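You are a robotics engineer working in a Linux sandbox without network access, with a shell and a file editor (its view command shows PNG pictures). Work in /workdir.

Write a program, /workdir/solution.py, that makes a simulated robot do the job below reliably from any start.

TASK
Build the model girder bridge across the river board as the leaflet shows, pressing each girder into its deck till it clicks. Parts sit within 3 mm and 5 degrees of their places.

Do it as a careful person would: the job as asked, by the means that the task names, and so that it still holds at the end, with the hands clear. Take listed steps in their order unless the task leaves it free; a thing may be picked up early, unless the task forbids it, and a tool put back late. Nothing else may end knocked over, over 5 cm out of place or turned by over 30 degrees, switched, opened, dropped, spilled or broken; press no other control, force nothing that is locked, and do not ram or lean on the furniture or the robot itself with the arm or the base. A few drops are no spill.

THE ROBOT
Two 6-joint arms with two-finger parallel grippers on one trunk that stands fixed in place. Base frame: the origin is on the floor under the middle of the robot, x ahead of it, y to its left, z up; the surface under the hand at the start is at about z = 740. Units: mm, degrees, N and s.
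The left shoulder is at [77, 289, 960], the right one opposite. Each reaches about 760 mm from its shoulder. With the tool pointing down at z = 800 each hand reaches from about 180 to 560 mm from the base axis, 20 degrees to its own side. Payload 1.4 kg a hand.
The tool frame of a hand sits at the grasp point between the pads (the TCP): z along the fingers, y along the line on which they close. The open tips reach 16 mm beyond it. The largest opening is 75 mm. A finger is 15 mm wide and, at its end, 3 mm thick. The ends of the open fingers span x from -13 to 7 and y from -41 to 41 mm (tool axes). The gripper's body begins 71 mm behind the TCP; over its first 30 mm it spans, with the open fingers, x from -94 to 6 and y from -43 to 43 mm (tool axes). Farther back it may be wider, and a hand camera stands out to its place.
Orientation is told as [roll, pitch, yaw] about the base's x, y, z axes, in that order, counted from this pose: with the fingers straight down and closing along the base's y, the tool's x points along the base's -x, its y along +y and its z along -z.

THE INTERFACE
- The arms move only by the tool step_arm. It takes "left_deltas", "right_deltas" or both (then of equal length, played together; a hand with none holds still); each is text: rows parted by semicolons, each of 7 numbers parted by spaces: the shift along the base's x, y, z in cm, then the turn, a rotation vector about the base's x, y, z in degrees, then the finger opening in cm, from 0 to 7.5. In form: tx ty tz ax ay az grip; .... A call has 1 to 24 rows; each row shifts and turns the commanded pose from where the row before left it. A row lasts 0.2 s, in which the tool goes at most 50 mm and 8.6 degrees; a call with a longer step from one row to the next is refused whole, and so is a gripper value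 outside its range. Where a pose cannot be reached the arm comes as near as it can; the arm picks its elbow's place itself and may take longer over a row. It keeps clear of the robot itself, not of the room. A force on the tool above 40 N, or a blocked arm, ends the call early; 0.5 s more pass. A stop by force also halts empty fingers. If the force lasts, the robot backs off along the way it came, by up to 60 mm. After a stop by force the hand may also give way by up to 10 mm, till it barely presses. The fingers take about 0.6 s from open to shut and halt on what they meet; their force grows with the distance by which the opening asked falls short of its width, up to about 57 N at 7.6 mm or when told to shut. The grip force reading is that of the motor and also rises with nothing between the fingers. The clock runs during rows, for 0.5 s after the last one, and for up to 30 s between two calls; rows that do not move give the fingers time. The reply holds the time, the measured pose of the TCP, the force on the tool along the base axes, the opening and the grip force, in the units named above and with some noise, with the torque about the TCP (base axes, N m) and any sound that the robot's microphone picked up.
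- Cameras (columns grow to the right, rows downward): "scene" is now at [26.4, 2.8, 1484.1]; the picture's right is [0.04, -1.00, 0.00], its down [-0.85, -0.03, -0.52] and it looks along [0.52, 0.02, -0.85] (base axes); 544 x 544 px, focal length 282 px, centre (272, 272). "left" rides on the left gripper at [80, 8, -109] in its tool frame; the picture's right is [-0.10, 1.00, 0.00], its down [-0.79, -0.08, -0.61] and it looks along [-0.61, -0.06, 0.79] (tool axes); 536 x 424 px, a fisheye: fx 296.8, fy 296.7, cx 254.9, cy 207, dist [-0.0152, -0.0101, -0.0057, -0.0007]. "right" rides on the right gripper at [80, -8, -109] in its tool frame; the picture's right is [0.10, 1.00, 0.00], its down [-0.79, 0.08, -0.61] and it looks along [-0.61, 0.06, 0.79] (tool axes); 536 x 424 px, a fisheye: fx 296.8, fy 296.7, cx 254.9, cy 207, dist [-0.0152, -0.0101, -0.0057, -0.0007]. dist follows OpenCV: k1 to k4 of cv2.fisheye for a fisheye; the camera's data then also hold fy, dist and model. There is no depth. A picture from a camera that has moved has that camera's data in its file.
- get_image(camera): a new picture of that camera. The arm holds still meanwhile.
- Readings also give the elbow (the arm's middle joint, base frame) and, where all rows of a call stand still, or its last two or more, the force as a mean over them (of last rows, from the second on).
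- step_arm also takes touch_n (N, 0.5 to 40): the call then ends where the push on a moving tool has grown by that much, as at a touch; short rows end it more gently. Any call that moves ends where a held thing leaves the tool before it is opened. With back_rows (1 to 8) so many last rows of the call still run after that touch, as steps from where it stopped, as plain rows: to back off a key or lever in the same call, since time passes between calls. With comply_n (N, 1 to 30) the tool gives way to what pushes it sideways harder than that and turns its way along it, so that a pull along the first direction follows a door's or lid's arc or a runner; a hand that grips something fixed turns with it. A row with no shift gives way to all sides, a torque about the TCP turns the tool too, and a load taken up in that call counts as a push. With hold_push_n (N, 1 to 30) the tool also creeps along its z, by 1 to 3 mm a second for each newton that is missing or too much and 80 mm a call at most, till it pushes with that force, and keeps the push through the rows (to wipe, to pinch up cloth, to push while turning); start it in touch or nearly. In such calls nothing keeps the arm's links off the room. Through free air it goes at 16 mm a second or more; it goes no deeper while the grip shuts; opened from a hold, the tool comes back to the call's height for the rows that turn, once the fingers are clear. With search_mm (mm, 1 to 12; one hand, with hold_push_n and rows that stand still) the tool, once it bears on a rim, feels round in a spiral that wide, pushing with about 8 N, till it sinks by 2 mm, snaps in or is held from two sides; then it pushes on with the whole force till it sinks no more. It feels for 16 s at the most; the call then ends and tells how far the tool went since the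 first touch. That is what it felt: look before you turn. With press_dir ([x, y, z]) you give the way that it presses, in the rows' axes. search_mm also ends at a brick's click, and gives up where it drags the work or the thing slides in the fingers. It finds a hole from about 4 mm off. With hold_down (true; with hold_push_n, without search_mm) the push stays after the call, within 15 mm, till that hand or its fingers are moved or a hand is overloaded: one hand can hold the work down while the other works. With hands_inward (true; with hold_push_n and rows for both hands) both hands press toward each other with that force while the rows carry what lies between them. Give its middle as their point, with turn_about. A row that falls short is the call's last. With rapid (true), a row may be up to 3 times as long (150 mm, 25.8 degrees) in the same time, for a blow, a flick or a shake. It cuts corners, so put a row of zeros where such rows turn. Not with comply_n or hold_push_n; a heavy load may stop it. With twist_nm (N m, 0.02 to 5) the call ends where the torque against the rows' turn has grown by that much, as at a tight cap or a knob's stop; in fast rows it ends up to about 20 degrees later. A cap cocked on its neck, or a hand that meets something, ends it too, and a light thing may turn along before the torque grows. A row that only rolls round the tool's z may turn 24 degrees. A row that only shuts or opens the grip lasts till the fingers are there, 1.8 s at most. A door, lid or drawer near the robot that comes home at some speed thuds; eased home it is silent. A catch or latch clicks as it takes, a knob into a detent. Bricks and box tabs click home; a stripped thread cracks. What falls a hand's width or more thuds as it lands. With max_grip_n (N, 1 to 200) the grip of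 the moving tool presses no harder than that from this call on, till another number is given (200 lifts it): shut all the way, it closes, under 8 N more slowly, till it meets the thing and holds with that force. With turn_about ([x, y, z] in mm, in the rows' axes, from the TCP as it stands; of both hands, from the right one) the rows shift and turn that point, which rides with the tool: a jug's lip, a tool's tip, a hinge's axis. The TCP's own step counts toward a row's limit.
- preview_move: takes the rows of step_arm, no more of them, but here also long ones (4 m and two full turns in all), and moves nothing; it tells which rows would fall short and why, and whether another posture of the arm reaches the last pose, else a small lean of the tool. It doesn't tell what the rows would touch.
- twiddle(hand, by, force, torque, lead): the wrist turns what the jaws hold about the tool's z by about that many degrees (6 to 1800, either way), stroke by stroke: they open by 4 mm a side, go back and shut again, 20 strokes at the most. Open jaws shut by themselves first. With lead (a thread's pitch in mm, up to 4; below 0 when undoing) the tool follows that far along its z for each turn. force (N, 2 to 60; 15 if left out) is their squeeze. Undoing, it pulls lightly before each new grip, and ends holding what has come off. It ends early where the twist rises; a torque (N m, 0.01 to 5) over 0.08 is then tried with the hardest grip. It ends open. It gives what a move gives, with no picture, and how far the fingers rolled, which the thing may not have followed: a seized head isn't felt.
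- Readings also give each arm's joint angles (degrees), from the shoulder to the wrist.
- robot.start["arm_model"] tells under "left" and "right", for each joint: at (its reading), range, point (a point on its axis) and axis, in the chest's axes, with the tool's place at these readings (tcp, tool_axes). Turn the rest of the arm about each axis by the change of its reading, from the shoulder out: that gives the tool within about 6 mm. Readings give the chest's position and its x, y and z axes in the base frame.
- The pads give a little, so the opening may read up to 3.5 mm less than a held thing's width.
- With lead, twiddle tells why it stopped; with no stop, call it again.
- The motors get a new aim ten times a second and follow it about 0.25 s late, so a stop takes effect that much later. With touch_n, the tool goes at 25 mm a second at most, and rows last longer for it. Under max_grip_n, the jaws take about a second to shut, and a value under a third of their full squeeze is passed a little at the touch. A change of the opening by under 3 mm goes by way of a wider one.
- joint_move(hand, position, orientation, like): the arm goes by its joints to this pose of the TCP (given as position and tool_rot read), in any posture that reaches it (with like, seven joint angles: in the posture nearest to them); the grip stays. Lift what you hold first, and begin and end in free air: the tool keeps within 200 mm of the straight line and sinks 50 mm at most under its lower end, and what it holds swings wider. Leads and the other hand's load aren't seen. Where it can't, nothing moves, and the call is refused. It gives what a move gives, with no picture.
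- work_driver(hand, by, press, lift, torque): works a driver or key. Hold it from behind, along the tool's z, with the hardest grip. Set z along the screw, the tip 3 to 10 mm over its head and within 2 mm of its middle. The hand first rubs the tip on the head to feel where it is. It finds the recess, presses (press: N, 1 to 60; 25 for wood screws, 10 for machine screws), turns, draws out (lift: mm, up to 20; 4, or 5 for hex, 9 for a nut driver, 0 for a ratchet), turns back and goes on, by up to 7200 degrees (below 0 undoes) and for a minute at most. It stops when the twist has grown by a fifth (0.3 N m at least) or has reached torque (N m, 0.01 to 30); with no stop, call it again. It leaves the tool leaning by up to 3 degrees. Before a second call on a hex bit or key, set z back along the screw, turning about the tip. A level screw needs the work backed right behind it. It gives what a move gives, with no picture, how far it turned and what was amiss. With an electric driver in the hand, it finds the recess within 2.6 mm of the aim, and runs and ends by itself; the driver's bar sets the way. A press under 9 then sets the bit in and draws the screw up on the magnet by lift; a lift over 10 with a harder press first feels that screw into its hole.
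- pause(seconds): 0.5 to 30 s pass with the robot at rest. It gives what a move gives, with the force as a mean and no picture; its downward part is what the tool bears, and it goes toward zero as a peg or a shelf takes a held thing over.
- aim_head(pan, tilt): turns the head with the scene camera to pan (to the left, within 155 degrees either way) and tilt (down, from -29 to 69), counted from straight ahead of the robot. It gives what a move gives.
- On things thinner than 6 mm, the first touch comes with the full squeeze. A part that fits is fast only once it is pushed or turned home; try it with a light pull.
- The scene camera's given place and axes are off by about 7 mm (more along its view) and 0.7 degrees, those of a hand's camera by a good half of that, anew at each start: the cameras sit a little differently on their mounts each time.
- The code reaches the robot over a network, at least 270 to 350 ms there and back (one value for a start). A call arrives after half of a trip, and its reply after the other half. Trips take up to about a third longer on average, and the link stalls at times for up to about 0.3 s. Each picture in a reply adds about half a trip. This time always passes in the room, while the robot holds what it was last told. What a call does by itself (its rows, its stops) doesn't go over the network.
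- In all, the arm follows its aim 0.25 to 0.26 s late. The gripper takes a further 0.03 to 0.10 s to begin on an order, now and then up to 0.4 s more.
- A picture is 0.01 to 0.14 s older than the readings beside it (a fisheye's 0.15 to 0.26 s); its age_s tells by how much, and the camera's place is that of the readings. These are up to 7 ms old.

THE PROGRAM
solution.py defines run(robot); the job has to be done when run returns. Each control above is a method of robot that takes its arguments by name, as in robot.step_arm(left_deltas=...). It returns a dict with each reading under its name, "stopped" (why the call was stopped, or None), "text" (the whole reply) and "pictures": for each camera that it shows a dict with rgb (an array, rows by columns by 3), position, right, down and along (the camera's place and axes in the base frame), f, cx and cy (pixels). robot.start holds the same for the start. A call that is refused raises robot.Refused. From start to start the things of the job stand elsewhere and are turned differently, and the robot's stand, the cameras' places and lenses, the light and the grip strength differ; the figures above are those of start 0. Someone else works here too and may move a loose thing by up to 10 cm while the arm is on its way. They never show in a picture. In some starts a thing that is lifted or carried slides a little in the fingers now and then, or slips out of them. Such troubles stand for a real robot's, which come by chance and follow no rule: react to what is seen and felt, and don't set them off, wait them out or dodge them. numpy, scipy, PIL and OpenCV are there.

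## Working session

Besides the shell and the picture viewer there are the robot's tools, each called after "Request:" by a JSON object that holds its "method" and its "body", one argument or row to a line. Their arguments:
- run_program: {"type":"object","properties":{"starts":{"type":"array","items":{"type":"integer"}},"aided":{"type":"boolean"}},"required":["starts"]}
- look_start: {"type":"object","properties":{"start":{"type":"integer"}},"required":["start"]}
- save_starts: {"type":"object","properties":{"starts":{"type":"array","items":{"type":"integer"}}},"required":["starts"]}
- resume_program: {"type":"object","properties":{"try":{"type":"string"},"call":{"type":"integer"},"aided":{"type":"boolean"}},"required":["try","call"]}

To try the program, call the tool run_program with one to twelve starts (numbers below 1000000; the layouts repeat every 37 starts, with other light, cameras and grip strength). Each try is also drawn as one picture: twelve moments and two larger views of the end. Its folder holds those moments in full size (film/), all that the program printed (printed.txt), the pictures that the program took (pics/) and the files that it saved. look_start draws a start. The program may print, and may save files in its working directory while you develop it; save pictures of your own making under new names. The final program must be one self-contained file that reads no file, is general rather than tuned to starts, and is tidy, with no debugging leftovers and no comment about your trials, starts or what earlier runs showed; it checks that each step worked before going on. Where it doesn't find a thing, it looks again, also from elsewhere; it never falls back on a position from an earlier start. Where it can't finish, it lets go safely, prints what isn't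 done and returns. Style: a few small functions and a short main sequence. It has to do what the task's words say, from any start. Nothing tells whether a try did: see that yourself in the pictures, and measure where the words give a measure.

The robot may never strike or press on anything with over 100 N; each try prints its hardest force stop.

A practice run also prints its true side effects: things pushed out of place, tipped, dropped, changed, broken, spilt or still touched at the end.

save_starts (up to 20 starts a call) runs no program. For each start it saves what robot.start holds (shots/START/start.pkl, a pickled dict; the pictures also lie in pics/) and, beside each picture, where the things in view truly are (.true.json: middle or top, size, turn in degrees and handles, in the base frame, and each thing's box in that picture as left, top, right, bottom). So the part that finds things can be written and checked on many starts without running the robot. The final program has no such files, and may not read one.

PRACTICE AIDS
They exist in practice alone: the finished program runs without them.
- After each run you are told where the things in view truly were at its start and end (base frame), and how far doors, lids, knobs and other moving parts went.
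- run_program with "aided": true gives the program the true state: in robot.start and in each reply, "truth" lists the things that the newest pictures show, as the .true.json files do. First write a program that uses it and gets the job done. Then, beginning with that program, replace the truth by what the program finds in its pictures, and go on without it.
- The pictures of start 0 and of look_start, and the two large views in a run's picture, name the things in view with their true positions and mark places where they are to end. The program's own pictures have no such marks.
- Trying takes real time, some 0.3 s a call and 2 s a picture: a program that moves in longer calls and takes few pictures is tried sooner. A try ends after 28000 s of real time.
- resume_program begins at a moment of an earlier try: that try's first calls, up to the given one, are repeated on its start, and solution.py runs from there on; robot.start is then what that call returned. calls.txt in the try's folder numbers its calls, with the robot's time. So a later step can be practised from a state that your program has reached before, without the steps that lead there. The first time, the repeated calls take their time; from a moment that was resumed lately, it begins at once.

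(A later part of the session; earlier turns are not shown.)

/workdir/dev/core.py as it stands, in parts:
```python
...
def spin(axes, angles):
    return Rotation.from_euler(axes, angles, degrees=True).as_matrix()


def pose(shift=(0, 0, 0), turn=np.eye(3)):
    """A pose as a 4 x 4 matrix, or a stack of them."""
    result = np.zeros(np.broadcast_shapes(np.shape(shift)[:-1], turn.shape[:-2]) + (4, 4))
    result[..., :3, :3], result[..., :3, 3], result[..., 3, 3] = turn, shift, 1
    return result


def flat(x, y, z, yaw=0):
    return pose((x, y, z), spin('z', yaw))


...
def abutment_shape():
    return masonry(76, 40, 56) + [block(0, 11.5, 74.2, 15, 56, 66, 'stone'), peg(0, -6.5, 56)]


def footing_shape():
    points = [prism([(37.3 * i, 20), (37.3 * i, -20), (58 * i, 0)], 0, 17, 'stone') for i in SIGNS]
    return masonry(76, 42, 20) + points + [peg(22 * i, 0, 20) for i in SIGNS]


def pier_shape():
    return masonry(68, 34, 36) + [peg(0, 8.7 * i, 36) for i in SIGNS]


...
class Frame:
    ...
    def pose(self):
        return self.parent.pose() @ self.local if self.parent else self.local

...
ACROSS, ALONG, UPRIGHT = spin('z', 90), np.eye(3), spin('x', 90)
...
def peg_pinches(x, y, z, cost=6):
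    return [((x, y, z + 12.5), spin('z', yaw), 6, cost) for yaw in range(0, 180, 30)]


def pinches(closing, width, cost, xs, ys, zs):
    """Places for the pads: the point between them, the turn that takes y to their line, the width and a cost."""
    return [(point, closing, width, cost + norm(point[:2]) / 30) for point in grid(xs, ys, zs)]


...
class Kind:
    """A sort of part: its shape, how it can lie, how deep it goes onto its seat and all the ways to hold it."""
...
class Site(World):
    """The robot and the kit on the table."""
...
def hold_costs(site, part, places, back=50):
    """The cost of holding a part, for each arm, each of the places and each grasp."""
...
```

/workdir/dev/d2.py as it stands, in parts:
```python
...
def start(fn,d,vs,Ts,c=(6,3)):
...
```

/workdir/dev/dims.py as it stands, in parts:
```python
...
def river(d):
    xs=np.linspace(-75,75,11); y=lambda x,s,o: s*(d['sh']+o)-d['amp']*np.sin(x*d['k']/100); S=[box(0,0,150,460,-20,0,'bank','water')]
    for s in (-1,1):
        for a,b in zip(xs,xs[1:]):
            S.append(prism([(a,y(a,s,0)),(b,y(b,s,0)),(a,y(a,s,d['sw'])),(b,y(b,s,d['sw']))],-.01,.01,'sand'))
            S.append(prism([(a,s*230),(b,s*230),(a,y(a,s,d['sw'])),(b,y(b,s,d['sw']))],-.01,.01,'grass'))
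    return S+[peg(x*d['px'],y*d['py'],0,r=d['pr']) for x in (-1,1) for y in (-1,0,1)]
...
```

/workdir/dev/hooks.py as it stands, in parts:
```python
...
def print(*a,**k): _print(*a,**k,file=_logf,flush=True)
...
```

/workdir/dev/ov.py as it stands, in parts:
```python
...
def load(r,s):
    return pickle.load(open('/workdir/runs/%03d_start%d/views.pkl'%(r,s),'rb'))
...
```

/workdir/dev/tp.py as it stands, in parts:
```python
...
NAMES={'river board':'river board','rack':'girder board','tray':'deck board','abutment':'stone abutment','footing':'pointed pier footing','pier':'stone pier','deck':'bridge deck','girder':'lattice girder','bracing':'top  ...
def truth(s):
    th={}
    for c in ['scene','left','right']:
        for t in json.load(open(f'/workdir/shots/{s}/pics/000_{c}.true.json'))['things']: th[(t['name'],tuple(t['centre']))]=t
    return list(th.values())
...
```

```bash
cd /workdir; cat dev/hooks.py; cat dev/dry.py
```

```text
# ================= dev hooks
import pickle as _pk, time as _time, os as _os
np.set_printoptions(precision=2,suppress=True,linewidth=200,formatter={'float':lambda v:('%.1f'%v).replace('-0.0','0').replace('.0','')})
class D: steps=[]; truth={}; calls=0; n=0; views=[]; t=0; view=None; cheat=False; site=None; t0=_time.process_time(); log=[]; draw=True
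NAMES={'river board':'river board','rack':'girder board','tray':'deck board','abutment':'stone abutment','footing':'pointed pier footing','pier':'stone pier','deck':'bridge deck','girder':'lattice girder','bracing':'top bracing'}
_logf=open('log.txt','w'); _print=print
def print(*a,**k): _print(*a,**k,file=_logf,flush=True)
class Spy:
    def __init__(s,robot): s.r=robot; s.start=robot.start; s.Refused=robot.Refused
    def __getattr__(s,name):
        def call(**k):
            r=getattr(s.r,name)(**k); D.calls+=1; D.t=r.get('t',D.t)
            if r.get('truth'): D.truth=r['truth']
            if r.get('stopped'): print('   STOP',D.calls,r['stopped'])
            extra=[l for l in r['text'].split('\n') if not l.startswith(('t:','left_','right_','chest','head','taken','left joints','right joints','stops so far','every row','stopped in'))]
            if name=='step_arm': D.steps.append((D.calls,k,{a:b for a,b in r.items() if a not in('pictures','text','truth')}))
            if extra: print('   TEXT',D.calls,extra)
            return r
        return call
def true_poses(name):
    out=[]
    for t in D.truth:
        if t['name']==NAMES[name]:
            out.append(flat(*t['centre'][:2],t['foot_top_z'][0],t['yaw']+90))
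    return out
def overlay(view):
    site=D.site; im=cv2.resize(np.clip(view.lens['rgb']*min(2.,200/np.percentile(view.lens['rgb'],95)),0,255).astype('u1'),None,fx=2,fy=2,interpolation=cv2.INTER_CUBIC)
    for pts,col in getattr(view,'marks',[]):
        for u,v in pts:
            cv2.circle(im,(int((u*2+.5)*8),int((v*2+.5)*8)),7,col,-1,cv2.LINE_AA,3)
    cv2.putText(im,'%d %s'%(view.no,getattr(view,'said','')),(5,im.shape[0]-8),0,.6,(255,255,0),2)
    cv2.imwrite('o%03d.jpg'%view.no,im[...,::-1],[1,85])
_vinit=View.__init__
def _init(s,picture,camera,covers=()):
    _vinit(s,picture,camera,covers); s.no=D.calls; s.marks=[]; s.said=''
    if not D.calls: s.no=900+D.n; D.n+=1
    s.rec=dict(no=s.no,picture=picture,place=s.place,local=camera.local,tint=camera.tint,truth=D.truth,fits=[],arm=getattr(camera.parent,'name',None),joints=getattr(camera.parent,'joints',None),width=getattr(camera.parent,'width',None))
    D.views.append(s.rec)
View.__init__=_init
_match=World.match
def _m(s,view,bodies,least=.4):
    q=_match(s,view,bodies,least); D.log.append('%.2f/%d'%(s.support.mean(),q)); return q
World.match=_m
def terr(part):
    P=part.pose(); best=None
    for t in D.truth:
        if t['name']==NAMES[part.name]:
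            c=carry(P,np.mean([np.min([s.low for s in part.solids],0),np.max([s.high for s in part.solids],0)],0)); d=c-t['centre']
            if best is None or norm(d)<norm(best[:3]): best=np.r_[d,(yaw_of(P)-t['yaw'])%180-90].round(1)
    return best
_choose=choose
def choose(site,view,b,options,least):
    D.log=[]; before=inv(view.camera.pose())@b.pose(); C=view.camera.pose()
    ok=_choose(site,view,b,options,least); view.place=view.camera.pose(); after=inv(view.place)@b.pose()
    print('  #%d %s %s %s d%s err%s'%(view.no,b.name,'ok' if ok else 'NO',' '.join(D.log),gap(C@before,C@after).round(1),terr(b) if ok else ''))
    bodies=b.group(); view.rec['place']=view.place; view.rec['fits'].append((b.name,ok,[(x.name,x.pose()) for x in bodies])); view.rec['bodies']=[(x.name,x.pose()) for x in dict.fromkeys(site.bodies()+[b]*ok)]
    if D.draw:
        for x in bodies if ok or b.known else []: view.marks.append((view.project(view.outline(x,list(dict.fromkeys(site.bodies()+bodies)))[0]),(0,255,0) if ok else (255,0,255)))
        view.said+=' %s%s'%(b.name[:5],'' if ok else '?'); overlay(view)
    return ok
_move=Arm.move
def _mv(s,tool,*a,**k):
    c=D.calls; r=_move(s,tool,*a,**k); print('  move',s.name,D.calls,'calls',D.calls-c,'miss',gap(s.pose(),tool).round(1),'F',s.force,'q3 %.0f'%s.joints[2]); return r
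Arm.move=_mv
_swing=Arm.swing
def _sw(s,tool,*a,**k):
    r=_swing(s,tool,*a,**k); print('  swing',s.name,D.calls,'at',tool[:3,3],'miss',gap(s.pose(),tool),'q',s.joints.round(0)); return r
Arm.swing=_sw
_sinit=Site.__init__
def _si(s,robot): _sinit(s,robot); D.site=s
Site.__init__=_si
_run=run
def run(robot):
    robot=Spy(robot); _pk.dump(robot.start,open('start.pkl','wb'))
    try: (globals().get('trial') or _run)(robot)
    except Exception as e:
        import traceback; print(traceback.format_exc()); _print('ENDED',repr(e)[:150])
    finally:
        for v in D.views: v['picture']=dict(v['picture'],rgb=cv2.imencode('.jpg',v['picture']['rgb'],[1,96])[1])
        _pk.dump(D.views,open('views.pkl','wb')); _pk.dump(D.steps,open('steps.pkl','wb')); _print('calls',D.calls,'t',D.t,'cpu %.0f'%(_time.process_time()-D.t0))
        if D.site:
            for a in D.site.arms: print(a.name,gap(a.foot,a.parent.pose()),a.local,gap(a.bracket,a.camera.local))

_install=install
def install(site,name,base,seat):
    print('== install',name,seat[:3,3],'call',D.calls,'t',D.t,'cpu %.0f'%(_time.process_time()-D.t0)); return _install(site,name,base,seat)

class Abort(Exception): pass
_recover=recover; D.troubles=0
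def recover(site):
    D.troubles+=1
    print('   TRUTH',[(t['centre'],t['yaw'],t['tilt']) for t in D.truth if t['name']==NAMES[site.part.name]])
    if D.troubles>12 or D.calls>1500: raise Abort('too many troubles')
    _recover(site)
    print('   TRUTH',[(t['centre'],t['yaw'],t['tilt']) for t in D.truth if t['name']==NAMES[site.part.name]])
_search=search; D.lost=0
def search(site,parts):
    _search(site,parts)
    if not all(p.known for p in parts):
        D.lost+=1; print('   LOST',[p.name for p in parts if not p.known])
        if D.lost>1: raise Abort('not found')

_cheapest=cheapest
def cheapest(site,part,costs):
    arm,g=_cheapest(site,part,costs); G=part.kind.grasps[g]
    print('  take',part.name,arm.name,g,costs.min().round(1),carry(G,PAD),*(part.pose()@G)[:3,:3].T[[0,2]]); return arm,g
_miss=Landing.miss
def _ms(s,eyes):
    m=_miss(s,eyes); print('   miss',D.calls,m,s.arm.force); return m
Landing.miss=_ms
_settle=Landing.settle
def _st(s,n):
    r=_settle(s,n); print('   settle',n,r,s.aim); return r
Landing.settle=_st
_drag=drag
def drag(site,arm,board,goal):
    c=D.calls; _drag(site,arm,board,goal); print('   dragged',board.name,'goal %.0f'%goal,board.pose()[:3,3],'yaw %.1f'%yaw_of(board.pose()),'calls',D.calls-c,arm.rest-arm.joints,arm.force,arm.pose()[:3,3])
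_withdraw=withdraw
def withdraw(site):
    import sys
    if sys.exc_info()[0] is None: _withdraw(site)
    _print('troubles',D.troubles,'seated',sum(p.seated for ps in site.parts.values() for p in ps))
"""Kinematic dry run of the whole program on a layout: perfect arm, perfect sight."""
from tp import *
import core,os
class Bot:
    class Refused(Exception): pass
    def __init__(s,n):
        s.start=pickle.load(open(f'/workdir/shots/{n}/start.pkl','rb')); s.calls=0; s.nrows=0
        s.P={a:pose(s.start[a+'_position'],spin('xyz',s.start[a+'_tool_rot'])@DOWN) for a in('left','right')}; s.w={'left':75,'right':75}
    def reply(s):
        r={'text':'','stopped':None}
        for a,P in s.P.items():
            r[a+'_position']=P[:3,3]; r[a+'_tool_rot']=Rotation.from_matrix(P[:3,:3]@DOWN).as_euler('xyz',degrees=True); r[a+'_grip_width']=s.w[a]; r[a+'_ft_force']=[0,0,0]
        return r
    def preview_move(s,**k): return {'text':''}
    def aim_head(s,**k): pass
    def step_arm(s,**k):
        a='left' if 'left_deltas' in k else 'right'; s.calls+=1
        rows=np.array([r.split() for r in k[a+'_deltas'].split(';')],float); assert len(rows)<=24
        for r in rows:
            assert norm(r[:3])<=5 and norm(r[3:6])<=8.6,r
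            s.P[a]=pose(s.P[a][:3,3]+10*r[:3],Rotation.from_rotvec(r[3:6],degrees=True).as_matrix()@s.P[a][:3,:3]); s.nrows+=1
        s.w[a]=10*r[6] or s.shut[a]
        return s.reply()
    shut={}
def say(*a): OUT.append(' '.join(str(x) for x in a))
def dry(n,dx=0):
    global OUT; OUT=[]; t0=time.process_time()
    bot=Bot(n); site=Site(bot); th=truth(n); true={}
    for name,parts in site.parts.items():
        for p,t in zip(parts,[t for t in th if t['name']==NAMES[name]]):
            true[p]=flat(*t['centre'][:2],max(t['foot_top_z'][0],740),(t['yaw']+180)%180-90)
            if name=='abutment': true[p]=flat(*t['centre'][:2],max(t['foot_top_z'][0],740),t['yaw']-90)
            if t['tilt']>60: true[p]=flat(*t['centre'][:2],760,t['yaw']-90)@pose(turn=spin('x',90-180*(int(os.environ.get('SEED',0))%2)))@pose((0,0,-33))
    rng=np.random.default_rng(n+1000*int(os.environ.get('SEED',0)))
    if os.environ.get('SEED'):
        for arm in site.arms: arm.local=arm.local+np.r_[rng.normal(size=6)*(1.5,1.5,1.5,2,2,2),np.zeros(12)]; arm.parent.correct(rng.normal(size=6)*(4,4,4,.8,.8,.8))
    db=[t for t in th if t['name']=='deck board']; edge=[db[0]['centre'][0]+80 if db else true[site.parts['bracing'][0]][0,3]+123]
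    river=site.river; river.local=true[river]; river.known=True; river.home=river.pose(); site.leaflet.local=pose(river.pose()[:3,3])
    tray=site.tray; tray.home=flat(edge[0]-80,db[0]['centre'][1] if db else river.home[1,3],740)
    def spot_tray(site):
        for arm in site.arms: park(arm)
        tray.attach(None,0,flat(edge[0]-80,tray.home[1,3],740)); return True
    def relocate(site,part):
        part.attach(None,2,true.pop(('drop',part),None)); gaze_at(site,part); return True
    core.spot_tray=spot_tray; core.relocate=relocate
    core.look=lambda arm:None; core.see=lambda *a:True
    def find(site,view,part,middle,radius):
        if part.known: return True
        if part in true: part.attach(None,0,true[part]); return True
    core.find=find
    def search(site,parts):
        for p in parts:
            if not p.known:
                if p not in true: say('unseen',p.name); true[p]=flat(river.home[0,3]-100,river.home[1,3]+560,740)
                p.known=find(site,None,p,0,0); gaze_at(site,p)
    core.search=search
    def cheapest(site,part,costs):
        arm,g=_cheapest(site,part,costs); bot.shut[arm.name]=part.kind.widths[g]; say(part.name[:3],arm.name[0].upper()+'%.0f'%costs.min())
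        if arm.other.held:
            r=hand_room(np.array([backed(part.pose()@part.kind.grasps[g],w) for w in (0,25,50)]),part.kind.openings[g],[arm.other.hand,*arm.other.links]).min()
            say('(h%.0f)'%r if r<14 else '(h)')
        return arm,g
    core.cheapest=cheapest
    def drag(site,arm,board,goal):
        d=goal-board.pose()[0,3]; tool=pose((d,0,0))@arm.pose(); m=arm.margin(tool); arm.slide(tool); board.local=pose((d,0,0))@board.local; say('drag%+.0f'%d+('(margin %.0f!)'%m if m<2 else ''))
        if board is river and goal-75<edge[0]:
            for p in site.parts['deck']+site.parts['bracing']:
                if p in true: true[p]=pose((goal-75-edge[0],0,0))@true[p]
            edge[0]=goal-75
        if board is river:
            for p in site.parts['deck']:
                if p in true: true[p]=pose((min(0,goal-75-carry(true[p],p.points)[:,0].max()),0,0))@true[p]
    core.drag=drag
    def settle(s,attempt):
        s.hover(s.depth+1.5); s.arm.move(s.tool(0)); s.part.clicked=s.part.name=='girder'
        m=gap(s.arm.pose(),s.tool(0))
        if norm(m)>1: say('SEATMISS',m)
        return True
    Landing.settle=settle
    def swing(s,*tools):
        P0=s.held and s.held.pose()
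        _swing(s,*tools)
        if s.held and s.held.name in os.environ.get('KINDS',s.held.name) and rng.random()<float(os.environ.get('DROP',0)) and not site.mishaps:
            p=s.held; u=min(rng.uniform(.1,1.3),1); P1=p.pose(); xy=(1-u)*P0[:2,3]+u*P1[:2,3]+rng.normal(size=2)*15; k=p.kind
            side=k.sides[0 if rng.random()<.4 and p.name!='girder' else rng.integers(len(k.sides))]
            yaw=yaw_of(P1 if u>.5 else P0)+rng.normal()*15+90*(p.name in MASONRY)*rng.integers(2)
            pts=np.vstack([face_points(k.solids,400)[0],p.points[::3]]); ground=relief([b for b in site.obstacles(p) if b.known])
            for _ in range(30):
                P=fallen((flat(*xy,0,yaw)@side@pose(-pts.mean(0)))[None],pts,ground)[0]; tilt=np.degrees(np.arccos(np.abs(P[2,:3]).max()))
                if tilt<22 and clearance(carry(P,pts),site.obstacles(p))>-2: break
                xy=xy+rng.normal(size=2)*12
            say('\n   DROP',p.name,carry(P,pts.mean(0)).round(),'up',P[2,:3].round(1),'yaw%.0f'%yaw)
            true['drop',p]=P; bot.w[s.name]=s.width=0; raise Trouble('slip')
        m=gap(s.pose(),tools[0])
        if norm(m)>2: say('MISS',m)
    Arm.swing=swing
    def passes(s,way):
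        l=s.lack(way)
        if l>10:
            tools=s.parent.pose()@np.array([chain(*j+s.local[:6])[-1] for j in way]); load=carry(s.held.local,s.held.points[::3]) if s.held else np.zeros((1,3))
            R=np.array([[hand_room(tools,max(s.width,s.opening),[b]),clearance(load_points(tools,load),[b])] for b in s.obstacles()]); k=np.unravel_index(R.argmin(),R.shape)
            say('[LACK%.0f'%l,s.name[0],sys._getframe(3).f_code.co_name,s.obstacles()[k[0]].name,'HL'[k[1]],'room%.0f'%R.min(),'@%d/%d]'%(k[2],len(way)))
        return True
    Arm.passes=passes
    if os.environ.get('WHY'):
        def brief(k,c):
            out=[]
            for p in np.unique(carry_pads(k).round(0),axis=0):
                for flip in (0,1):
                    m=(norm(carry_pads(k)-p,axis=1)<1)&(c<np.inf)&(FL(k)==flip)
                    if m.any(): out.append('%s%s:'%(p.astype(int),'+-'[flip])+','.join('%.0f(%.0f)'%(LEAN(k)[g],c[g]) for g in np.flatnonzero(m)))
            return ''.join('\n          '+o for o in out)
        def carry_pads(k): return (k.grasps@np.r_[PAD,1])[:,:3]
        def FL(k): return (k.grasps[:,:3,1]@(1,.7,.3)<0).astype(int)
        def LEAN(k): return np.degrees(np.arctan2(k.grasps[:,2,0],-k.grasps[:,2,2]))
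        def install(site,name,base,seat):
            def ch(site,part,costs):
                if costs.min()>float(os.environ['WHY']): raise Trouble('x')
                return cheapest(site,part,costs)
            core.cheapest=ch
            try: _install(site,name,base,seat)
            except Trouble:
                ps=[p for p in site.parts[name] if p.known and not p.seated]; k=ps[0].kind
                seats=np.array([base.pose()@seat@flat(0,0,0,t) for t in k.turns]); c=hold_costs(site,ps[0],seats)+np.where(k.firm,0,np.inf)
                say('\n  >>',name,'seat',seats[0][:3,3],yaw_of(seats[0]).round())
                for a in (0,1):
                    say('\n     seat arm',a,brief(k,c[a,0]))
                    for p in ps: say('\n     pick arm',a,p.pose()[:3,3],yaw_of(p.pose()).round(),brief(k,hold_costs(site,p,p.pose()[None])[a,0]))
                print(n,*OUT); os._exit(0)
        core.install=install
    core.print=lambda t:say('!!',t[14:])
    try:
        for arm in site.arms: park(arm)
        build(site); inspect(site)
    except Trouble as e: say('\n   FAILED',e)
    print(n,'x%.0f'%river.home[0,3],*OUT,'| rows',bot.nrows,'cpu %.0f'%(time.process_time()-t0),flush=True)
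_install=core.install; _cheapest=core.cheapest; _swing=Arm.swing
for n in sys.argv[1:]: dry(int(n))
```

```bash
cd /workdir/dev; cat > far2.py <<'E'
from tp import *
import core,os
class Bot:
    def __init__(s,n): s.start=pickle.load(open(f'/workdir/shots/{n}/start.pkl','rb'))
site=Site(Bot(6)); river=site.river; river.local=flat(535,-70,740); river.known=True; river.home=river.pose(); site.leaflet.local=pose(river.pose()[:3,3])
RS=np.arange(600,801,10)
def rmap(name,k,show=True):
    p=site.parts[name][0]; p.kind=k; yaws=range(0,360//len(k.turns),10)
    M=np.array([(hold_costs(site,p,np.array([flat(60+r,300,740,y) for y in yaws]))[1]+k.costs).min(1) for r in RS])
    far=[RS[np.argmax(M[:,j]==np.inf)]-10 for j in range(M.shape[1])]
    return np.array(far)
def mc(name,far):
    rng=np.random.default_rng(0); tot=0
    for n in range(37):
        for t in truth(n):
            if t['name']==NAMES[name]:
                a=rng.uniform(0,6.283,4000); d=rng.uniform(50,100,4000); xy=np.array(t['centre'][:2])+d[:,None]*np.c_[np.cos(a),np.sin(a)]-(60,300)
                r=norm(xy,axis=1); j=rng.integers(len(far),size=4000)
                tot+=(r>far[j]+5).mean()
    return tot/37
base=dict(abutment=(abutment_shape(), 10, pinches(ALONG, 40, 0, (-22, 0, 22), [0], [42]), peg_pinches(0, -8, 56.5) + peg_pinches(0, -8, 57.4, 12),[0]),
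 footing=(footing_shape(), 10, pinches(ALONG, 42, 0, (-20, 0, 20), [0], [15]),peg_pinches(-22, 0, 20) + peg_pinches(22, 0, 20),(0,180)),
 pier=(pier_shape(), 9, pinches(ALONG, 34, 0, (-18, 0, 18), [0], [25]),peg_pinches(0, -8.7, 36) + peg_pinches(0, 8.7, 36),(0,180)))
def go(name,label,extra):
    s,d,f,l,t=base[name]; k=Kind(name,s,d,f,l+extra,(),t); far=rmap(name,k); print(name,label,len(k.grasps),'P=%.4f'%mc(name,far),'\n  ',far,flush=True)
if __name__=='__main__':
  for n in base: go(n,'base',[])
  go('abutment','wall',pinches(ALONG,15,8,(-30,30),[11.5],[68]))
  go('abutment','high ends',pinches(ALONG,40,8,(-32,32),[0],[54]))
  go('abutment','wall askew',sum([pinches(spin('z',a),24,8,(-30,30),[11.5],[68]) for a in(-30,30)],[]))
  go('abutment','wall askew60',sum([pinches(spin('z',a),34,8,(-34,34),[11.5],[68]) for a in(-60,-30,30,60)],[]))
E
OMP_NUM_THREADS=1 python far2.py
```

```text
abutment base 270 P=0.0273 
   [740 740 730 710 690 670 690 700 710 710 710 700 690 670 690 710 730 740 740 740 730 720 740 750 750 750 750 750 750 750 750 750 740 720 730 740]
footing base 572 P=0.0000 
   [710 710 710 710 700 700 700 690 690 690 690 690 700 700 700 710 710 710]
pier base 516 P=0.0000 
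   [720 720 720 720 720 720 730 720 720 730 720 720 730 720 720 720 720 720]
abutment wall 320 P=0.0192 
   [770 770 760 750 710 670 690 700 710 710 710 700 690 690 720 750 760 770 770 770 750 720 740 750 750 750 750 750 750 750 750 750 740 730 750 770]
abutment high ends 398 P=0.0254 
   [750 750 740 720 690 670 690 700 710 710 710 700 690 670 690 720 740 750 750 750 740 720 740 750 750 750 750 750 750 750 750 750 740 720 740 750]
abutment wall askew 370 P=0.0076 
   [750 760 770 770 770 760 740 700 710 710 710 710 740 760 770 770 770 760 750 760 760 760 750 750 750 750 750 750 750 750 750 750 750 760 760 760]
abutment wall askew60 398 P=0.0074 
   [750 770 780 780 770 760 730 700 710 710 710 710 740 760 770 780 780 770 750 760 770 770 760 750 750 750 750 750 750 750 750 750 760 770 770 760]
```

```bash
cd /workdir; grep -n "Trying\|== install\|TRUTH\|take " runs/033_start1004/log.txt | cut -c1-220 | head -60; cat dev/st.py
```

```text
23:  take river board right 12 12.3 [-22 0 32.5] [-0.9 0 -0.5] [0.5 0 -0.9]
110:== install abutment [0 -182.6 20] call 143 t 262.6 cpu 63
111:  take abutment left 103 11.3 [0 0 42] [0.2 -0.9 -0.5] [-0.1 0.5 -0.9]
121:Trying again: the left arm was stopped in row 18 (left hand): the held thing left the tool; the commanded pose is now the measured one.
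122:   TRUTH [([571.0, 232.0, 788.0], -22.0, 14), ([398.0, 307.0, 779.0], 122.0, 0)]
126:   TRUTH [([571.0, 232.0, 788.0], -22.0, 14), ([398.0, 307.0, 779.0], 122.0, 0)]
127:== install abutment [0 182.6 20] call 167 t 306.4 cpu 77
134:  take abutment left 102 0.1 [0 0 42] [-0.7 -0.5 -0.5] [0.4 0.3 -0.9]
159:== install footing [0 0 20] call 200 t 391.0 cpu 110
160:  take footing right 166 13.5 [20 0 15] [-0.2 -0.8 -0.5] [0.1 0.5 -0.9]
186:== install abutment [0 -182.6 20] call 236 t 460.6 cpu 123
187:  take abutment left 103 14.6 [0 0 42] [-0.3 -0.9 -0.3] [0.2 0.2 -1]
212:Trying again: the abutment is not where it was.
213:   TRUTH [([510.0, 56.0, 839.0], -60.0, 2), ([558.0, 161.0, 793.0], 88.0, 0)]
214:   TRUTH [([510.0, 55.0, 864.0], -60.0, 2), ([558.0, 161.0, 793.0], 88.0, 0)]
215:== install abutment [0 -182.6 20] call 270 t 525.9 cpu 135
231:Trying again: the abutment is not where it was.
232:   TRUTH [([510.0, 61.0, 836.0], -62.0, 1), ([558.0, 161.0, 793.0], 88.0, 0)]
233:   TRUTH [([511.0, 60.0, 861.0], -61.0, 1), ([558.0, 161.0, 793.0], 88.0, 0)]
234:== install abutment [0 -182.6 20] call 288 t 558.4 cpu 144
250:Trying again: the abutment is not where it was.
251:   TRUTH [([511.0, 61.0, 837.0], -61.0, 1), ([558.0, 161.0, 793.0], 88.0, 0)]
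252:   TRUTH [([510.0, 60.0, 861.0], -61.0, 0), ([558.0, 161.0, 793.0], 88.0, 0)]
253:== install abutment [0 -182.6 20] call 306 t 591.0 cpu 153
269:Trying again: the abutment is not where it was.
270:   TRUTH [([511.0, 58.0, 837.0], -61.0, 0), ([558.0, 161.0, 793.0], 88.0, 0)]
271:   TRUTH [([511.0, 58.0, 860.0], -61.0, 0), ([558.0, 161.0, 793.0], 88.0, 0)]
272:== install abutment [0 -182.6 20] call 324 t 624.1 cpu 162
288:Trying again: the abutment is not where it was.
289:   TRUTH [([513.0, 61.0, 838.0], -61.0, 0), ([558.0, 161.0, 793.0], 88.0, 0)]
294:   TRUTH [([338.0, 226.0, 899.0], -105.0, 4), ([558.0, 161.0, 793.0], 88.0, 0)]
295:== install abutment [0 -182.6 20] call 351 t 671.2 cpu 179
308:  take abutment left 455 47.4 [0 -8 69.9] [-0.4 -0.8 0.5] [-0.2 -0.4 -0.9]
316:Trying again: the fingers missed the abutment.
317:   TRUTH [([329.0, 350.0, 760.0], -119.0, 89), ([558.0, 161.0, 793.0], 88.0, 0)]
324:   TRUTH [([329.0, 350.0, 760.0], -119.0, 89), ([558.0, 161.0, 793.0], 88.0, 0)]
325:== install abutment [0 -182.6 20] call 385 t 783.6 cpu 240
326:  take abutment left 455 50.0 [0 -8 69.9] [-0.4 -0.8 0.5] [-0.2 -0.4 -0.9]
334:Trying again: the fingers missed the abutment.
335:   TRUTH [([329.0, 338.0, 760.0], -129.0, 89), ([558.0, 161.0, 793.0], 88.0, 0)]
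342:   TRUTH [([329.0, 338.0, 760.0], -129.0, 89), ([558.0, 161.0, 793.0], 88.0, 0)]
343:== install abutment [0 -182.6 20] call 405 t 840.0 cpu 266
344:  take abutment left 455 52.4 [0 -8 69.9] [-0.5 -0.7 0.5] [-0.3 -0.4 -0.9]
369:  take abutment right 181 6.2 [22 0 42] [0 1 0] [0 0 -1]
395:== install pier [0 0 40] call 465 t 969.9 cpu 301
396:  take pier left 100 6.5 [0 0 25] [-0.7 0.2 -0.6] [0.6 -0.2 -0.8]
422:== install deck [0 -92 76] call 495 t 1028.5 cpu 314
423:  take deck right 76 2.2 [0 -15 12.5] [0 -0.9 -0.3] [0 0.3 -0.9]
452:== install deck [0 92 76] call 532 t 1097.3 cpu 326
453:  take deck left 144 4.3 [0 15 12.5] [0 -0.9 0.5] [0 -0.5 -0.9]
482:== install girder [23.5 0 2] call 566 t 1164.6 cpu 338
483:  take girder right 362 27.7 [0 62 47] [0 -0.8 0.6] [0 -0.6 -0.8]
498:  take girder left 155 7.0 [0 24 67] [0 0.3 -0.9] [0 -0.9 -0.3]
527:== install girder [23.5 0 2] call 623 t 1280.5 cpu 355
528:  take girder right 129 1.4 [0 0 67] [0 -0.8 0.6] [0 -0.6 -0.8]
564:  take rack right 45 1.5 [-25 0 20] [0 1 -0.2] [0 -0.2 -1]
584:== install girder [-23.5 0 2] call 696 t 1423.2 cpu 382
585:  take girder right 210 12.0 [0 47 67] [0 0.8 -0.6] [0 -0.6 -0.8]
665:== install girder [-23.5 0 2] call 754 t 1536.6 cpu 410
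666:  take girder right 116 2.3 [0 0 67] [0 0.9 -0.5] [0 -0.5 -0.9]
import sys,pickle,glob,numpy as np
np.set_printoptions(precision=2,suppress=True,linewidth=200)
a=sys.argv[1].split('.'); run=glob.glob('/workdir/runs/%03d_start%s'%(int(a[0]),a[1]))[0]
for n,k,r in pickle.load(open(run+'/steps.pkl','rb')):
    if int(sys.argv[2])<=n<=int(sys.argv[3]):
        s='left' if 'left_deltas' in k else 'right'; rows=np.array([x.split() for x in k[s+'_deltas'].split(';')],float)
        print(n,s[0],len(rows),'cmd',(rows.sum(0)[:6]*(10,10,10,1,1,1)).round(1),'g%.0f'%(rows[-1,6]*10),'|',r[s+'_position'],r[s+'_tool_rot'],'w',r[s+'_grip_width'],'F',r[s+'_ft_force'],'T',r[s+'_ft_torque'])
```

```bash
cd /workdir; sed -n 186,232p runs/033_start1004/log.txt | cut -c1-200; python dev/st.py 33.1004 240 290; ls runs/033_start1004/pics | awk -F_ '$1>=240 && $1<=290' | grep png | tr '\n' ' '
```

```text
== install abutment [0 -182.6 20] call 236 t 460.6 cpu 123
  take abutment left 103 14.6 [0 0 42] [-0.3 -0.9 -0.3] [0.2 0.2 -1]
  swing right 239 at [270 -440 975] miss [0.4 0.7 -1.4 0.7 -0.1 0] q [-37 2 12 72 0 -2]
  swing left 241 at [564.3 225.8 851.9] miss [0.9 1.4 -2.3 -0.2 0.1 0.4] q [-9 53 -34 63 14 -79]
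  #242 abutment ok 0.69/32 0.69/32 0.69/33 0.46/2 0.15/-47 0.16/-48 0.15/-49 0.30/-20 0.13/-57 0.35/-12 0.22/-31 0.20/-29 0.12/-31 0.44/0 0.13/-34 d[-1.1 -0.5 1 -0.5 0.1 -0.2] err[4.3 7.8 0.7 -0.6]
  move left 243 calls 1 miss [0 -1.1 -0.1 -0.1 0.3 -0.5] F [-0.3 -0.7 1.6] q3 -31
  #244 abutment ok 0.70/43 0.71/45 0.71/46 d[-0.2 2 0.7 -0.1 0 0.1] err[4.2 8 0.9 -0.7]
  move left 247 calls 3 miss [-0.4 0.4 0.1 0.1 0.1 0.1] F [-2.2 -0.8 -1.6] q3 -31
  #248 abutment ok 0.74/38 0.74/38 0.74/38 d[0.4 -0.8 0.7 -0.1 -0.1 -0.1] err[4.2 8 0.9 -0.7]
  move left 249 calls 1 miss [-0.6 0 -0.9 -0.1 0 -0.1] F [-3.4 0.1 0] q3 -31
  #252 abutment ok 0.66/28 0.67/29 0.67/29 d[-1 -0.8 2.3 -0.6 0.5 0.6] err[4 8.4 1.7 -0.9]
  swing left 254 at [535.4 74.7 829.7] miss [0.6 0.5 -3.3 1 -0.1 0] q [-29 52 -26 46 23 -56]
  #255 river board ok 0.75/269 0.75/268 0.75/268 0.75/275 0.75/274 0.75/274 0.09/-222 0.75/275 0.25/-120 d[0.2 -0.5 0.4 0.1 -0.1 -0.1] err[6.5 7 0.8 0.8]
  #255 abutment ok 0.74/49 0.74/49 0.74/49 d[-0.6 -0.3 0.1 0 0.1 0] err[5.3 7.8 0.3 -0.1]
  #257 river board ok 0.72/364 0.72/366 0.72/366 d[-0.3 0.2 -0.3 0.2 0 0.1] err[6.4 7 0.8 0.9]
  #257 abutment ok 0.73/48 0.73/49 0.73/48 d[-0.1 0 0 0 0 0] err[5.1 7.3 0.9 0.5]
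   miss 257 [0.3 -0.2 10.5 -0.1 0 -0.3] [-6.2 5 -1.1]
  move left 258 calls 1 miss [-1.3 -0.3 -0.5 -0.3 -0.1 0.2] F [-4.7 3.7 -1] q3 -26
  move left 259 calls 1 miss [0.8 -1.5 0.9 -0.4 -0.4 0] F [-2.1 0.7 1] q3 -25
  move left 260 calls 1 miss [0.3 -1 0.4 -0.2 0 0] F [-1.1 0.3 0.4] q3 -24
  #262 river board ok 0.75/389 0.75/389 0.75/389 d[0.4 0.3 -0.1 -0.1 -0.1 0] err[6.4 7.1 0.8 0.8]
  #262 abutment ok 0.73/49 0.73/49 0.73/49 d[0 0 0 0 0.1 0] err[5.6 7.6 0.7 0.8]
   miss 262 [-0.3 -0.1 0.3 0 0.1 0] [-3.5 1.2 2.9]
   settle 0 True [0.2 0]
  #267 river board ok 0.62/335 0.62/336 0.62/335 d[0.5 -0.6 1.4 -0.1 -0.1 0] err[6.4 7.1 0.8 0.8]
  #267 abutment NO 0.16/-24 0.18/-20 0.29/-2 d[0 0 0 0 0 0] err
Trying again: the abutment is not where it was.
   TRUTH [([510.0, 56.0, 839.0], -60.0, 2), ([558.0, 161.0, 793.0], 88.0, 0)]
   TRUTH [([510.0, 55.0, 864.0], -60.0, 2), ([558.0, 161.0, 793.0], 88.0, 0)]
== install abutment [0 -182.6 20] call 270 t 525.9 cpu 135
  swing left 272 at [535.8 75 829.6] miss [-0.1 -1.5 -3.6 0 0.4 -0.3] q [-30 52 -26 46 24 -56]
  #273 river board ok 0.75/267 0.75/268 0.75/270 0.75/265 0.75/267 0.06/-271 0.27/-135 0.06/-290 0.14/-225 d[1.2 2.2 -0.3 0.1 0 0.2] err[6.4 7.2 0.8 0.7]
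  #273 abutment ok 0.75/51 0.75/51 0.75/51 d[-1 0.8 -0.2 0.7 1.5 1.4] err[4.7 7.4 0.9 0.2]
  #275 river board ok 0.75/395 0.75/395 0.75/396 d[0.7 -0.6 1.5 -0.1 -0.2 0] err[6.3 7.2 0.8 0.8]
  #275 abutment ok 0.74/50 0.74/50 0.74/50 d[0 0 0 0 0 0] err[5.2 7.1 0.3 0]
   miss 275 [1.9 -2 3.9 -0.6 -0.4 0.2] [4.4 -3.1 -1.3]
  move left 276 calls 1 miss [-0.5 1 0.6 0 0.3 0.2] F [2 -1.7 -1.8] q3 -20
  move left 277 calls 1 miss [-0.8 0.6 -1.6 0.2 0.1 0.1] F [-1.1 -0.9 -1.6] q3 -20
  move left 278 calls 1 miss [0.3 0.5 -1.1 0.1 0.1 0.1] F [1 -1 -0.8] q3 -20
  #280 river board ok 0.75/399 0.75/398 0.75/398 d[0.2 1.1 -1.8 0.1 0.1 0.1] err[6.4 7.3 0.8 0.7]
  #280 abutment ok 0.72/47 0.72/47 0.71/47 d[0 0 0 0 0 0] err[5.2 8 0.7 0.6]
   miss 280 [-0.3 0.9 0.4 0.1 0 -0.1] [-4.7 2.6 3.4]
   settle 0 True [0.2 -0.6]
  #285 river board ok 0.59/302 0.59/302 0.59/301 d[-1.1 -2.3 1.3 -0.1 0 -0.3] err[6.3 7.2 0.8 0.7]
  #285 abutment NO 0.09/-32 0.17/-22 0.31/2 d[0 0 0 0 0 0] err
Trying again: the abutment is not where it was.
   TRUTH [([510.0, 61.0, 836.0], -62.0, 1), ([558.0, 161.0, 793.0], 88.0, 0)]
241 l 19 cmd [ 288.7 -214.2 -127.    11.9  -13.8   33.3] g54 | [563.2, 220.3, 851.5] [-5.7, -15.7, 71.5] w 53.6 F [-2.8, 1.5, 1.2] T [-0.02, 0.02, -0.01]
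243 l 4 cmd [  4.9   8.2 -27.9  -0.6   0.2   0.2] g54 | [568.2, 229.7, 823.5] [-6.0, -15.3, 72.2] w 53.6 F [-0.3, -0.7, 1.6] T [0.06, 0.03, 0.04]
245 l 3 cmd [  3.8   6.2 -20.3  -0.2   0.3  -0.4] g54 | [574.2, 236.2, 801.1] [-5.8, -14.9, 72.0] w 53.6 F [-6.7, 0.2, 0.0] T [-0.01, -0.07, 0.04]
246 l 2 cmd [-2.2 -0.5  1.8  0.1 -0.  -0.2] g54 | [570.2, 235.2, 800.6] [-5.5, -14.9, 71.6] w 53.6 F [6.4, -0.8, -0.9] T [0.03, 0.0, 0.03]
247 l 2 cmd [ 1.8  0.5  2.3  0.  -0.3  0.1] g54 | [572.4, 235.3, 802.8] [-5.9, -15.0, 71.7] w 53.6 F [-2.2, -0.8, -1.6] T [-0.03, -0.08, 0.01]
249 l 2 cmd [-0.1 -0.3  0.8 -0.1 -0.  -0. ] g54 | [572.9, 235.0, 804.4] [-5.9, -15.0, 71.8] w 53.6 F [-3.4, 0.1, 0.0] T [-0.03, -0.05, 0.06]
250 l 5 cmd [0. 0. 0. 0. 0. 0.] g0 | [571.5, 234.7, 805.0] [-5.7, -15.0, 71.5] w 39.0 F [0.5, -0.5, -0.6] T [0.0, -0.01, -0.01]
251 l 4 cmd [ 0.3  0.  28.  -0.  -0.   0. ] g0 | [571.4, 235.5, 829.4] [-5.5, -15.0, 71.5] w 39.0 F [1.8, 0.4, -2.9] T [-0.01, -0.01, 0.0]
254 l 16 cmd [ -38.1 -166.4   -0.9   13.3   -6.6  -39.7] g0 | [532.4, 68.0, 831.2] [-2.9, -28.4, 30.5] w 39.0 F [-0.7, 0.7, 0.2] T [-0.06, 0.06, 0.0]
256 l 3 cmd [  1.    0.  -15.6   1.1  -0.3  -0.1] g0 | [532.6, 68.1, 816.4] [-1.8, -29.3, 29.6] w 38.7 F [-6.2, 5.0, -1.1] T [-0.05, -0.01, -0.02]
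258 l 2 cmd [ 0.2 -0.1 -4.5 -0.1 -0.1  0.3] g0 | [534.1, 68.4, 812.3] [-1.5, -29.4, 29.6] w 38.7 F [-4.7, 3.7, -1.0] T [-0.06, -0.01, -0.05]
259 l 2 cmd [-1.3 -0.4 -3.  -0.3 -0.1  0.2] g0 | [532.0, 69.6, 808.4] [-1.3, -29.2, 29.7] w 38.7 F [-2.1, 0.7, 1.0] T [0.02, 0.07, -0.05]
260 l 2 cmd [ 0.8 -1.6 -1.1 -0.4 -0.3 -0. ] g0 | [532.5, 69.1, 806.9] [-1.7, -29.4, 29.9] w 38.7 F [-1.1, 0.3, 0.4] T [0.02, 0.04, -0.01]
261 l 4 cmd [ 0.2 -1.1 -5.1 -0.2 -0.  -0. ] g0 | [533.2, 68.6, 805.8] [-2.0, -29.5, 30.0] w 38.7 F [-3.5, 1.2, 2.9] T [-0.03, 0.1, 0.02]
263 l 2 cmd [ 0.5  0.6  4.   0.  -0.2 -0. ] g0 | [534.1, 68.0, 806.7] [-2.2, -29.7, 30.2] w 38.7 F [1.5, -1.0, -0.4] T [0.05, 0.0, 0.04]
264 l 2 cmd [0. 0. 0. 0. 0. 0.] g0 | [534.1, 68.1, 806.6] [-2.2, -29.7, 30.2] w 38.7 F [2.1, -1.0, -0.7] T [0.01, 0.08, 0.02]
265 l 5 cmd [0. 0. 0. 0. 0. 0.] g55 | [535.9, 67.4, 806.8] [-2.8, -29.9, 30.4] w 55.0 F [3.8, -2.2, -0.7] T [0.05, 0.0, -0.03]
266 l 6 cmd [-25.  -12.7  47.3   0.    0.1   0. ] g55 | [508.7, 53.1, 852.5] [-2.7, -29.2, 30.1] w 55.0 F [1.7, -0.1, -2.9] T [-0.04, 0.06, -0.07]
268 l 5 cmd [0. 0. 0. 0. 0. 0.] g0 | [508.5, 54.2, 853.8] [-2.7, -29.1, 30.4] w 39.3 F [5.2, -2.7, -0.2] T [0.0, 0.02, 0.0]
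269 l 2 cmd [-0.2  1.1  1.3 -0.1  0.1  0.3] g0 | [507.5, 54.2, 853.5] [-2.6, -29.0, 30.6] w 39.3 F [0.1, 0.0, 0.3] T [-0.04, 0.03, -0.01]
270 l 4 cmd [ 0.3  0.1 25.  -0.  -0.  -0. ] g0 | [509.3, 54.7, 878.8] [-2.7, -29.0, 30.7] w 39.3 F [-0.5, -0.2, -3.1] T [-0.02, 0.0, -0.03]
272 l 4 cmd [ 24.3  13.6 -50.5   0.6  -0.1  -0.4] g0 | [533.6, 70.0, 831.5] [-2.3, -29.7, 30.4] w 39.3 F [0.5, 0.0, 0.0] T [0.02, -0.01, 0.04]
274 l 3 cmd [  0.3   0.2 -16.   -0.6  -1.1  -1.5] g0 | [531.9, 70.1, 811.2] [-3.0, -30.1, 29.5] w 39.3 F [4.4, -3.1, -1.3] T [0.01, 0.03, 0.02]
276 l 2 cmd [ 2.1 -0.5  2.1 -0.4 -0.6 -0.2] g0 | [534.4, 68.6, 812.6] [-3.9, -30.7, 29.5] w 39.3 F [2.0, -1.7, -1.8] T [-0.02, -0.02, 0.02]
277 l 2 cmd [-0.5  0.9 -1.9 -0.   0.3  0.2] g0 | [534.7, 69.0, 812.3] [-4.0, -30.5, 29.7] w 39.3 F [-1.1, -0.9, -1.6] T [0.01, 0.03, 0.05]
278 l 2 cmd [-0.8  0.5 -3.6  0.2  0.2  0.1] g0 | [533.5, 69.1, 809.8] [-3.9, -30.5, 29.6] w 39.3 F [1.0, -1.0, -0.8] T [-0.03, 0.01, 0.02]
279 l 5 cmd [ 0.3  0.4 -6.6  0.1  0.1  0.1] g0 | [534.6, 69.9, 805.8] [-3.8, -30.4, 29.6] w 39.3 F [-4.7, 2.6, 3.4] T [-0.03, 0.09, 0.02]
281 l 2 cmd [ 0.8  0.4  2.6 -0.1  0.  -0.1] g0 | [535.9, 69.8, 807.6] [-4.0, -30.5, 29.8] w 39.3 F [-6.2, 3.0, -0.2] T [0.0, -0.03, 0.04]
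282 l 2 cmd [0. 0. 0. 0. 0. 0.] g0 | [536.0, 69.8, 807.6] [-4.0, -30.5, 29.8] w 39.2 F [-4.9, 2.8, -0.1] T [-0.01, -0.01, 0.05]
283 l 5 cmd [0. 0. 0. 0. 0. 0.] g55 | [536.5, 70.9, 807.5] [-4.0, -30.5, 29.9] w 55.1 F [-3.8, 0.3, -0.2] T [0.04, -0.02, 0.04]
284 l 6 cmd [-26.1 -11.8  47.   -0.    0.1   0. ] g55 | [508.8, 58.9, 850.6] [-3.7, -29.9, 29.2] w 55.0 F [1.6, 0.1, -3.0] T [-0.03, -0.03, -0.02]
286 l 5 cmd [0. 0. 0. 0. 0. 0.] g0 | [507.7, 59.8, 850.5] [-3.6, -29.9, 29.3] w 39.5 F [2.9, -2.3, 0.6] T [-0.03, 0.04, 0.0]
287 l 2 cmd [-1.1  0.9 -0.1  0.1  0.   0.1] g0 | [507.6, 58.9, 852.7] [-3.6, -29.8, 29.6] w 39.5 F [1.8, -0.9, -0.1] T [-0.04, 0.04, -0.04]
288 l 4 cmd [ 0.3  0.1 25.  -0.  -0.  -0. ] g0 | [508.7, 58.6, 875.4] [-3.5, -29.8, 29.5] w 39.5 F [0.6, 0.6, -2.1] T [-0.04, 0.01, -0.04]
290 l 4 cmd [ 24.5   9.6 -47.1   0.1  -0.6  -0.2] g0 | [532.0, 68.5, 833.5] [-4.2, -30.8, 30.2] w 39.5 F [0.1, 0.6, 0.3] T [0.02, 0.05, -0.01]
244_right.png 248_right.png 252_right.png 260_right.png 263_right.png 265_right.png 271_right.png 276_right.png 283_left.png 285_left.png 289_left.png 
```

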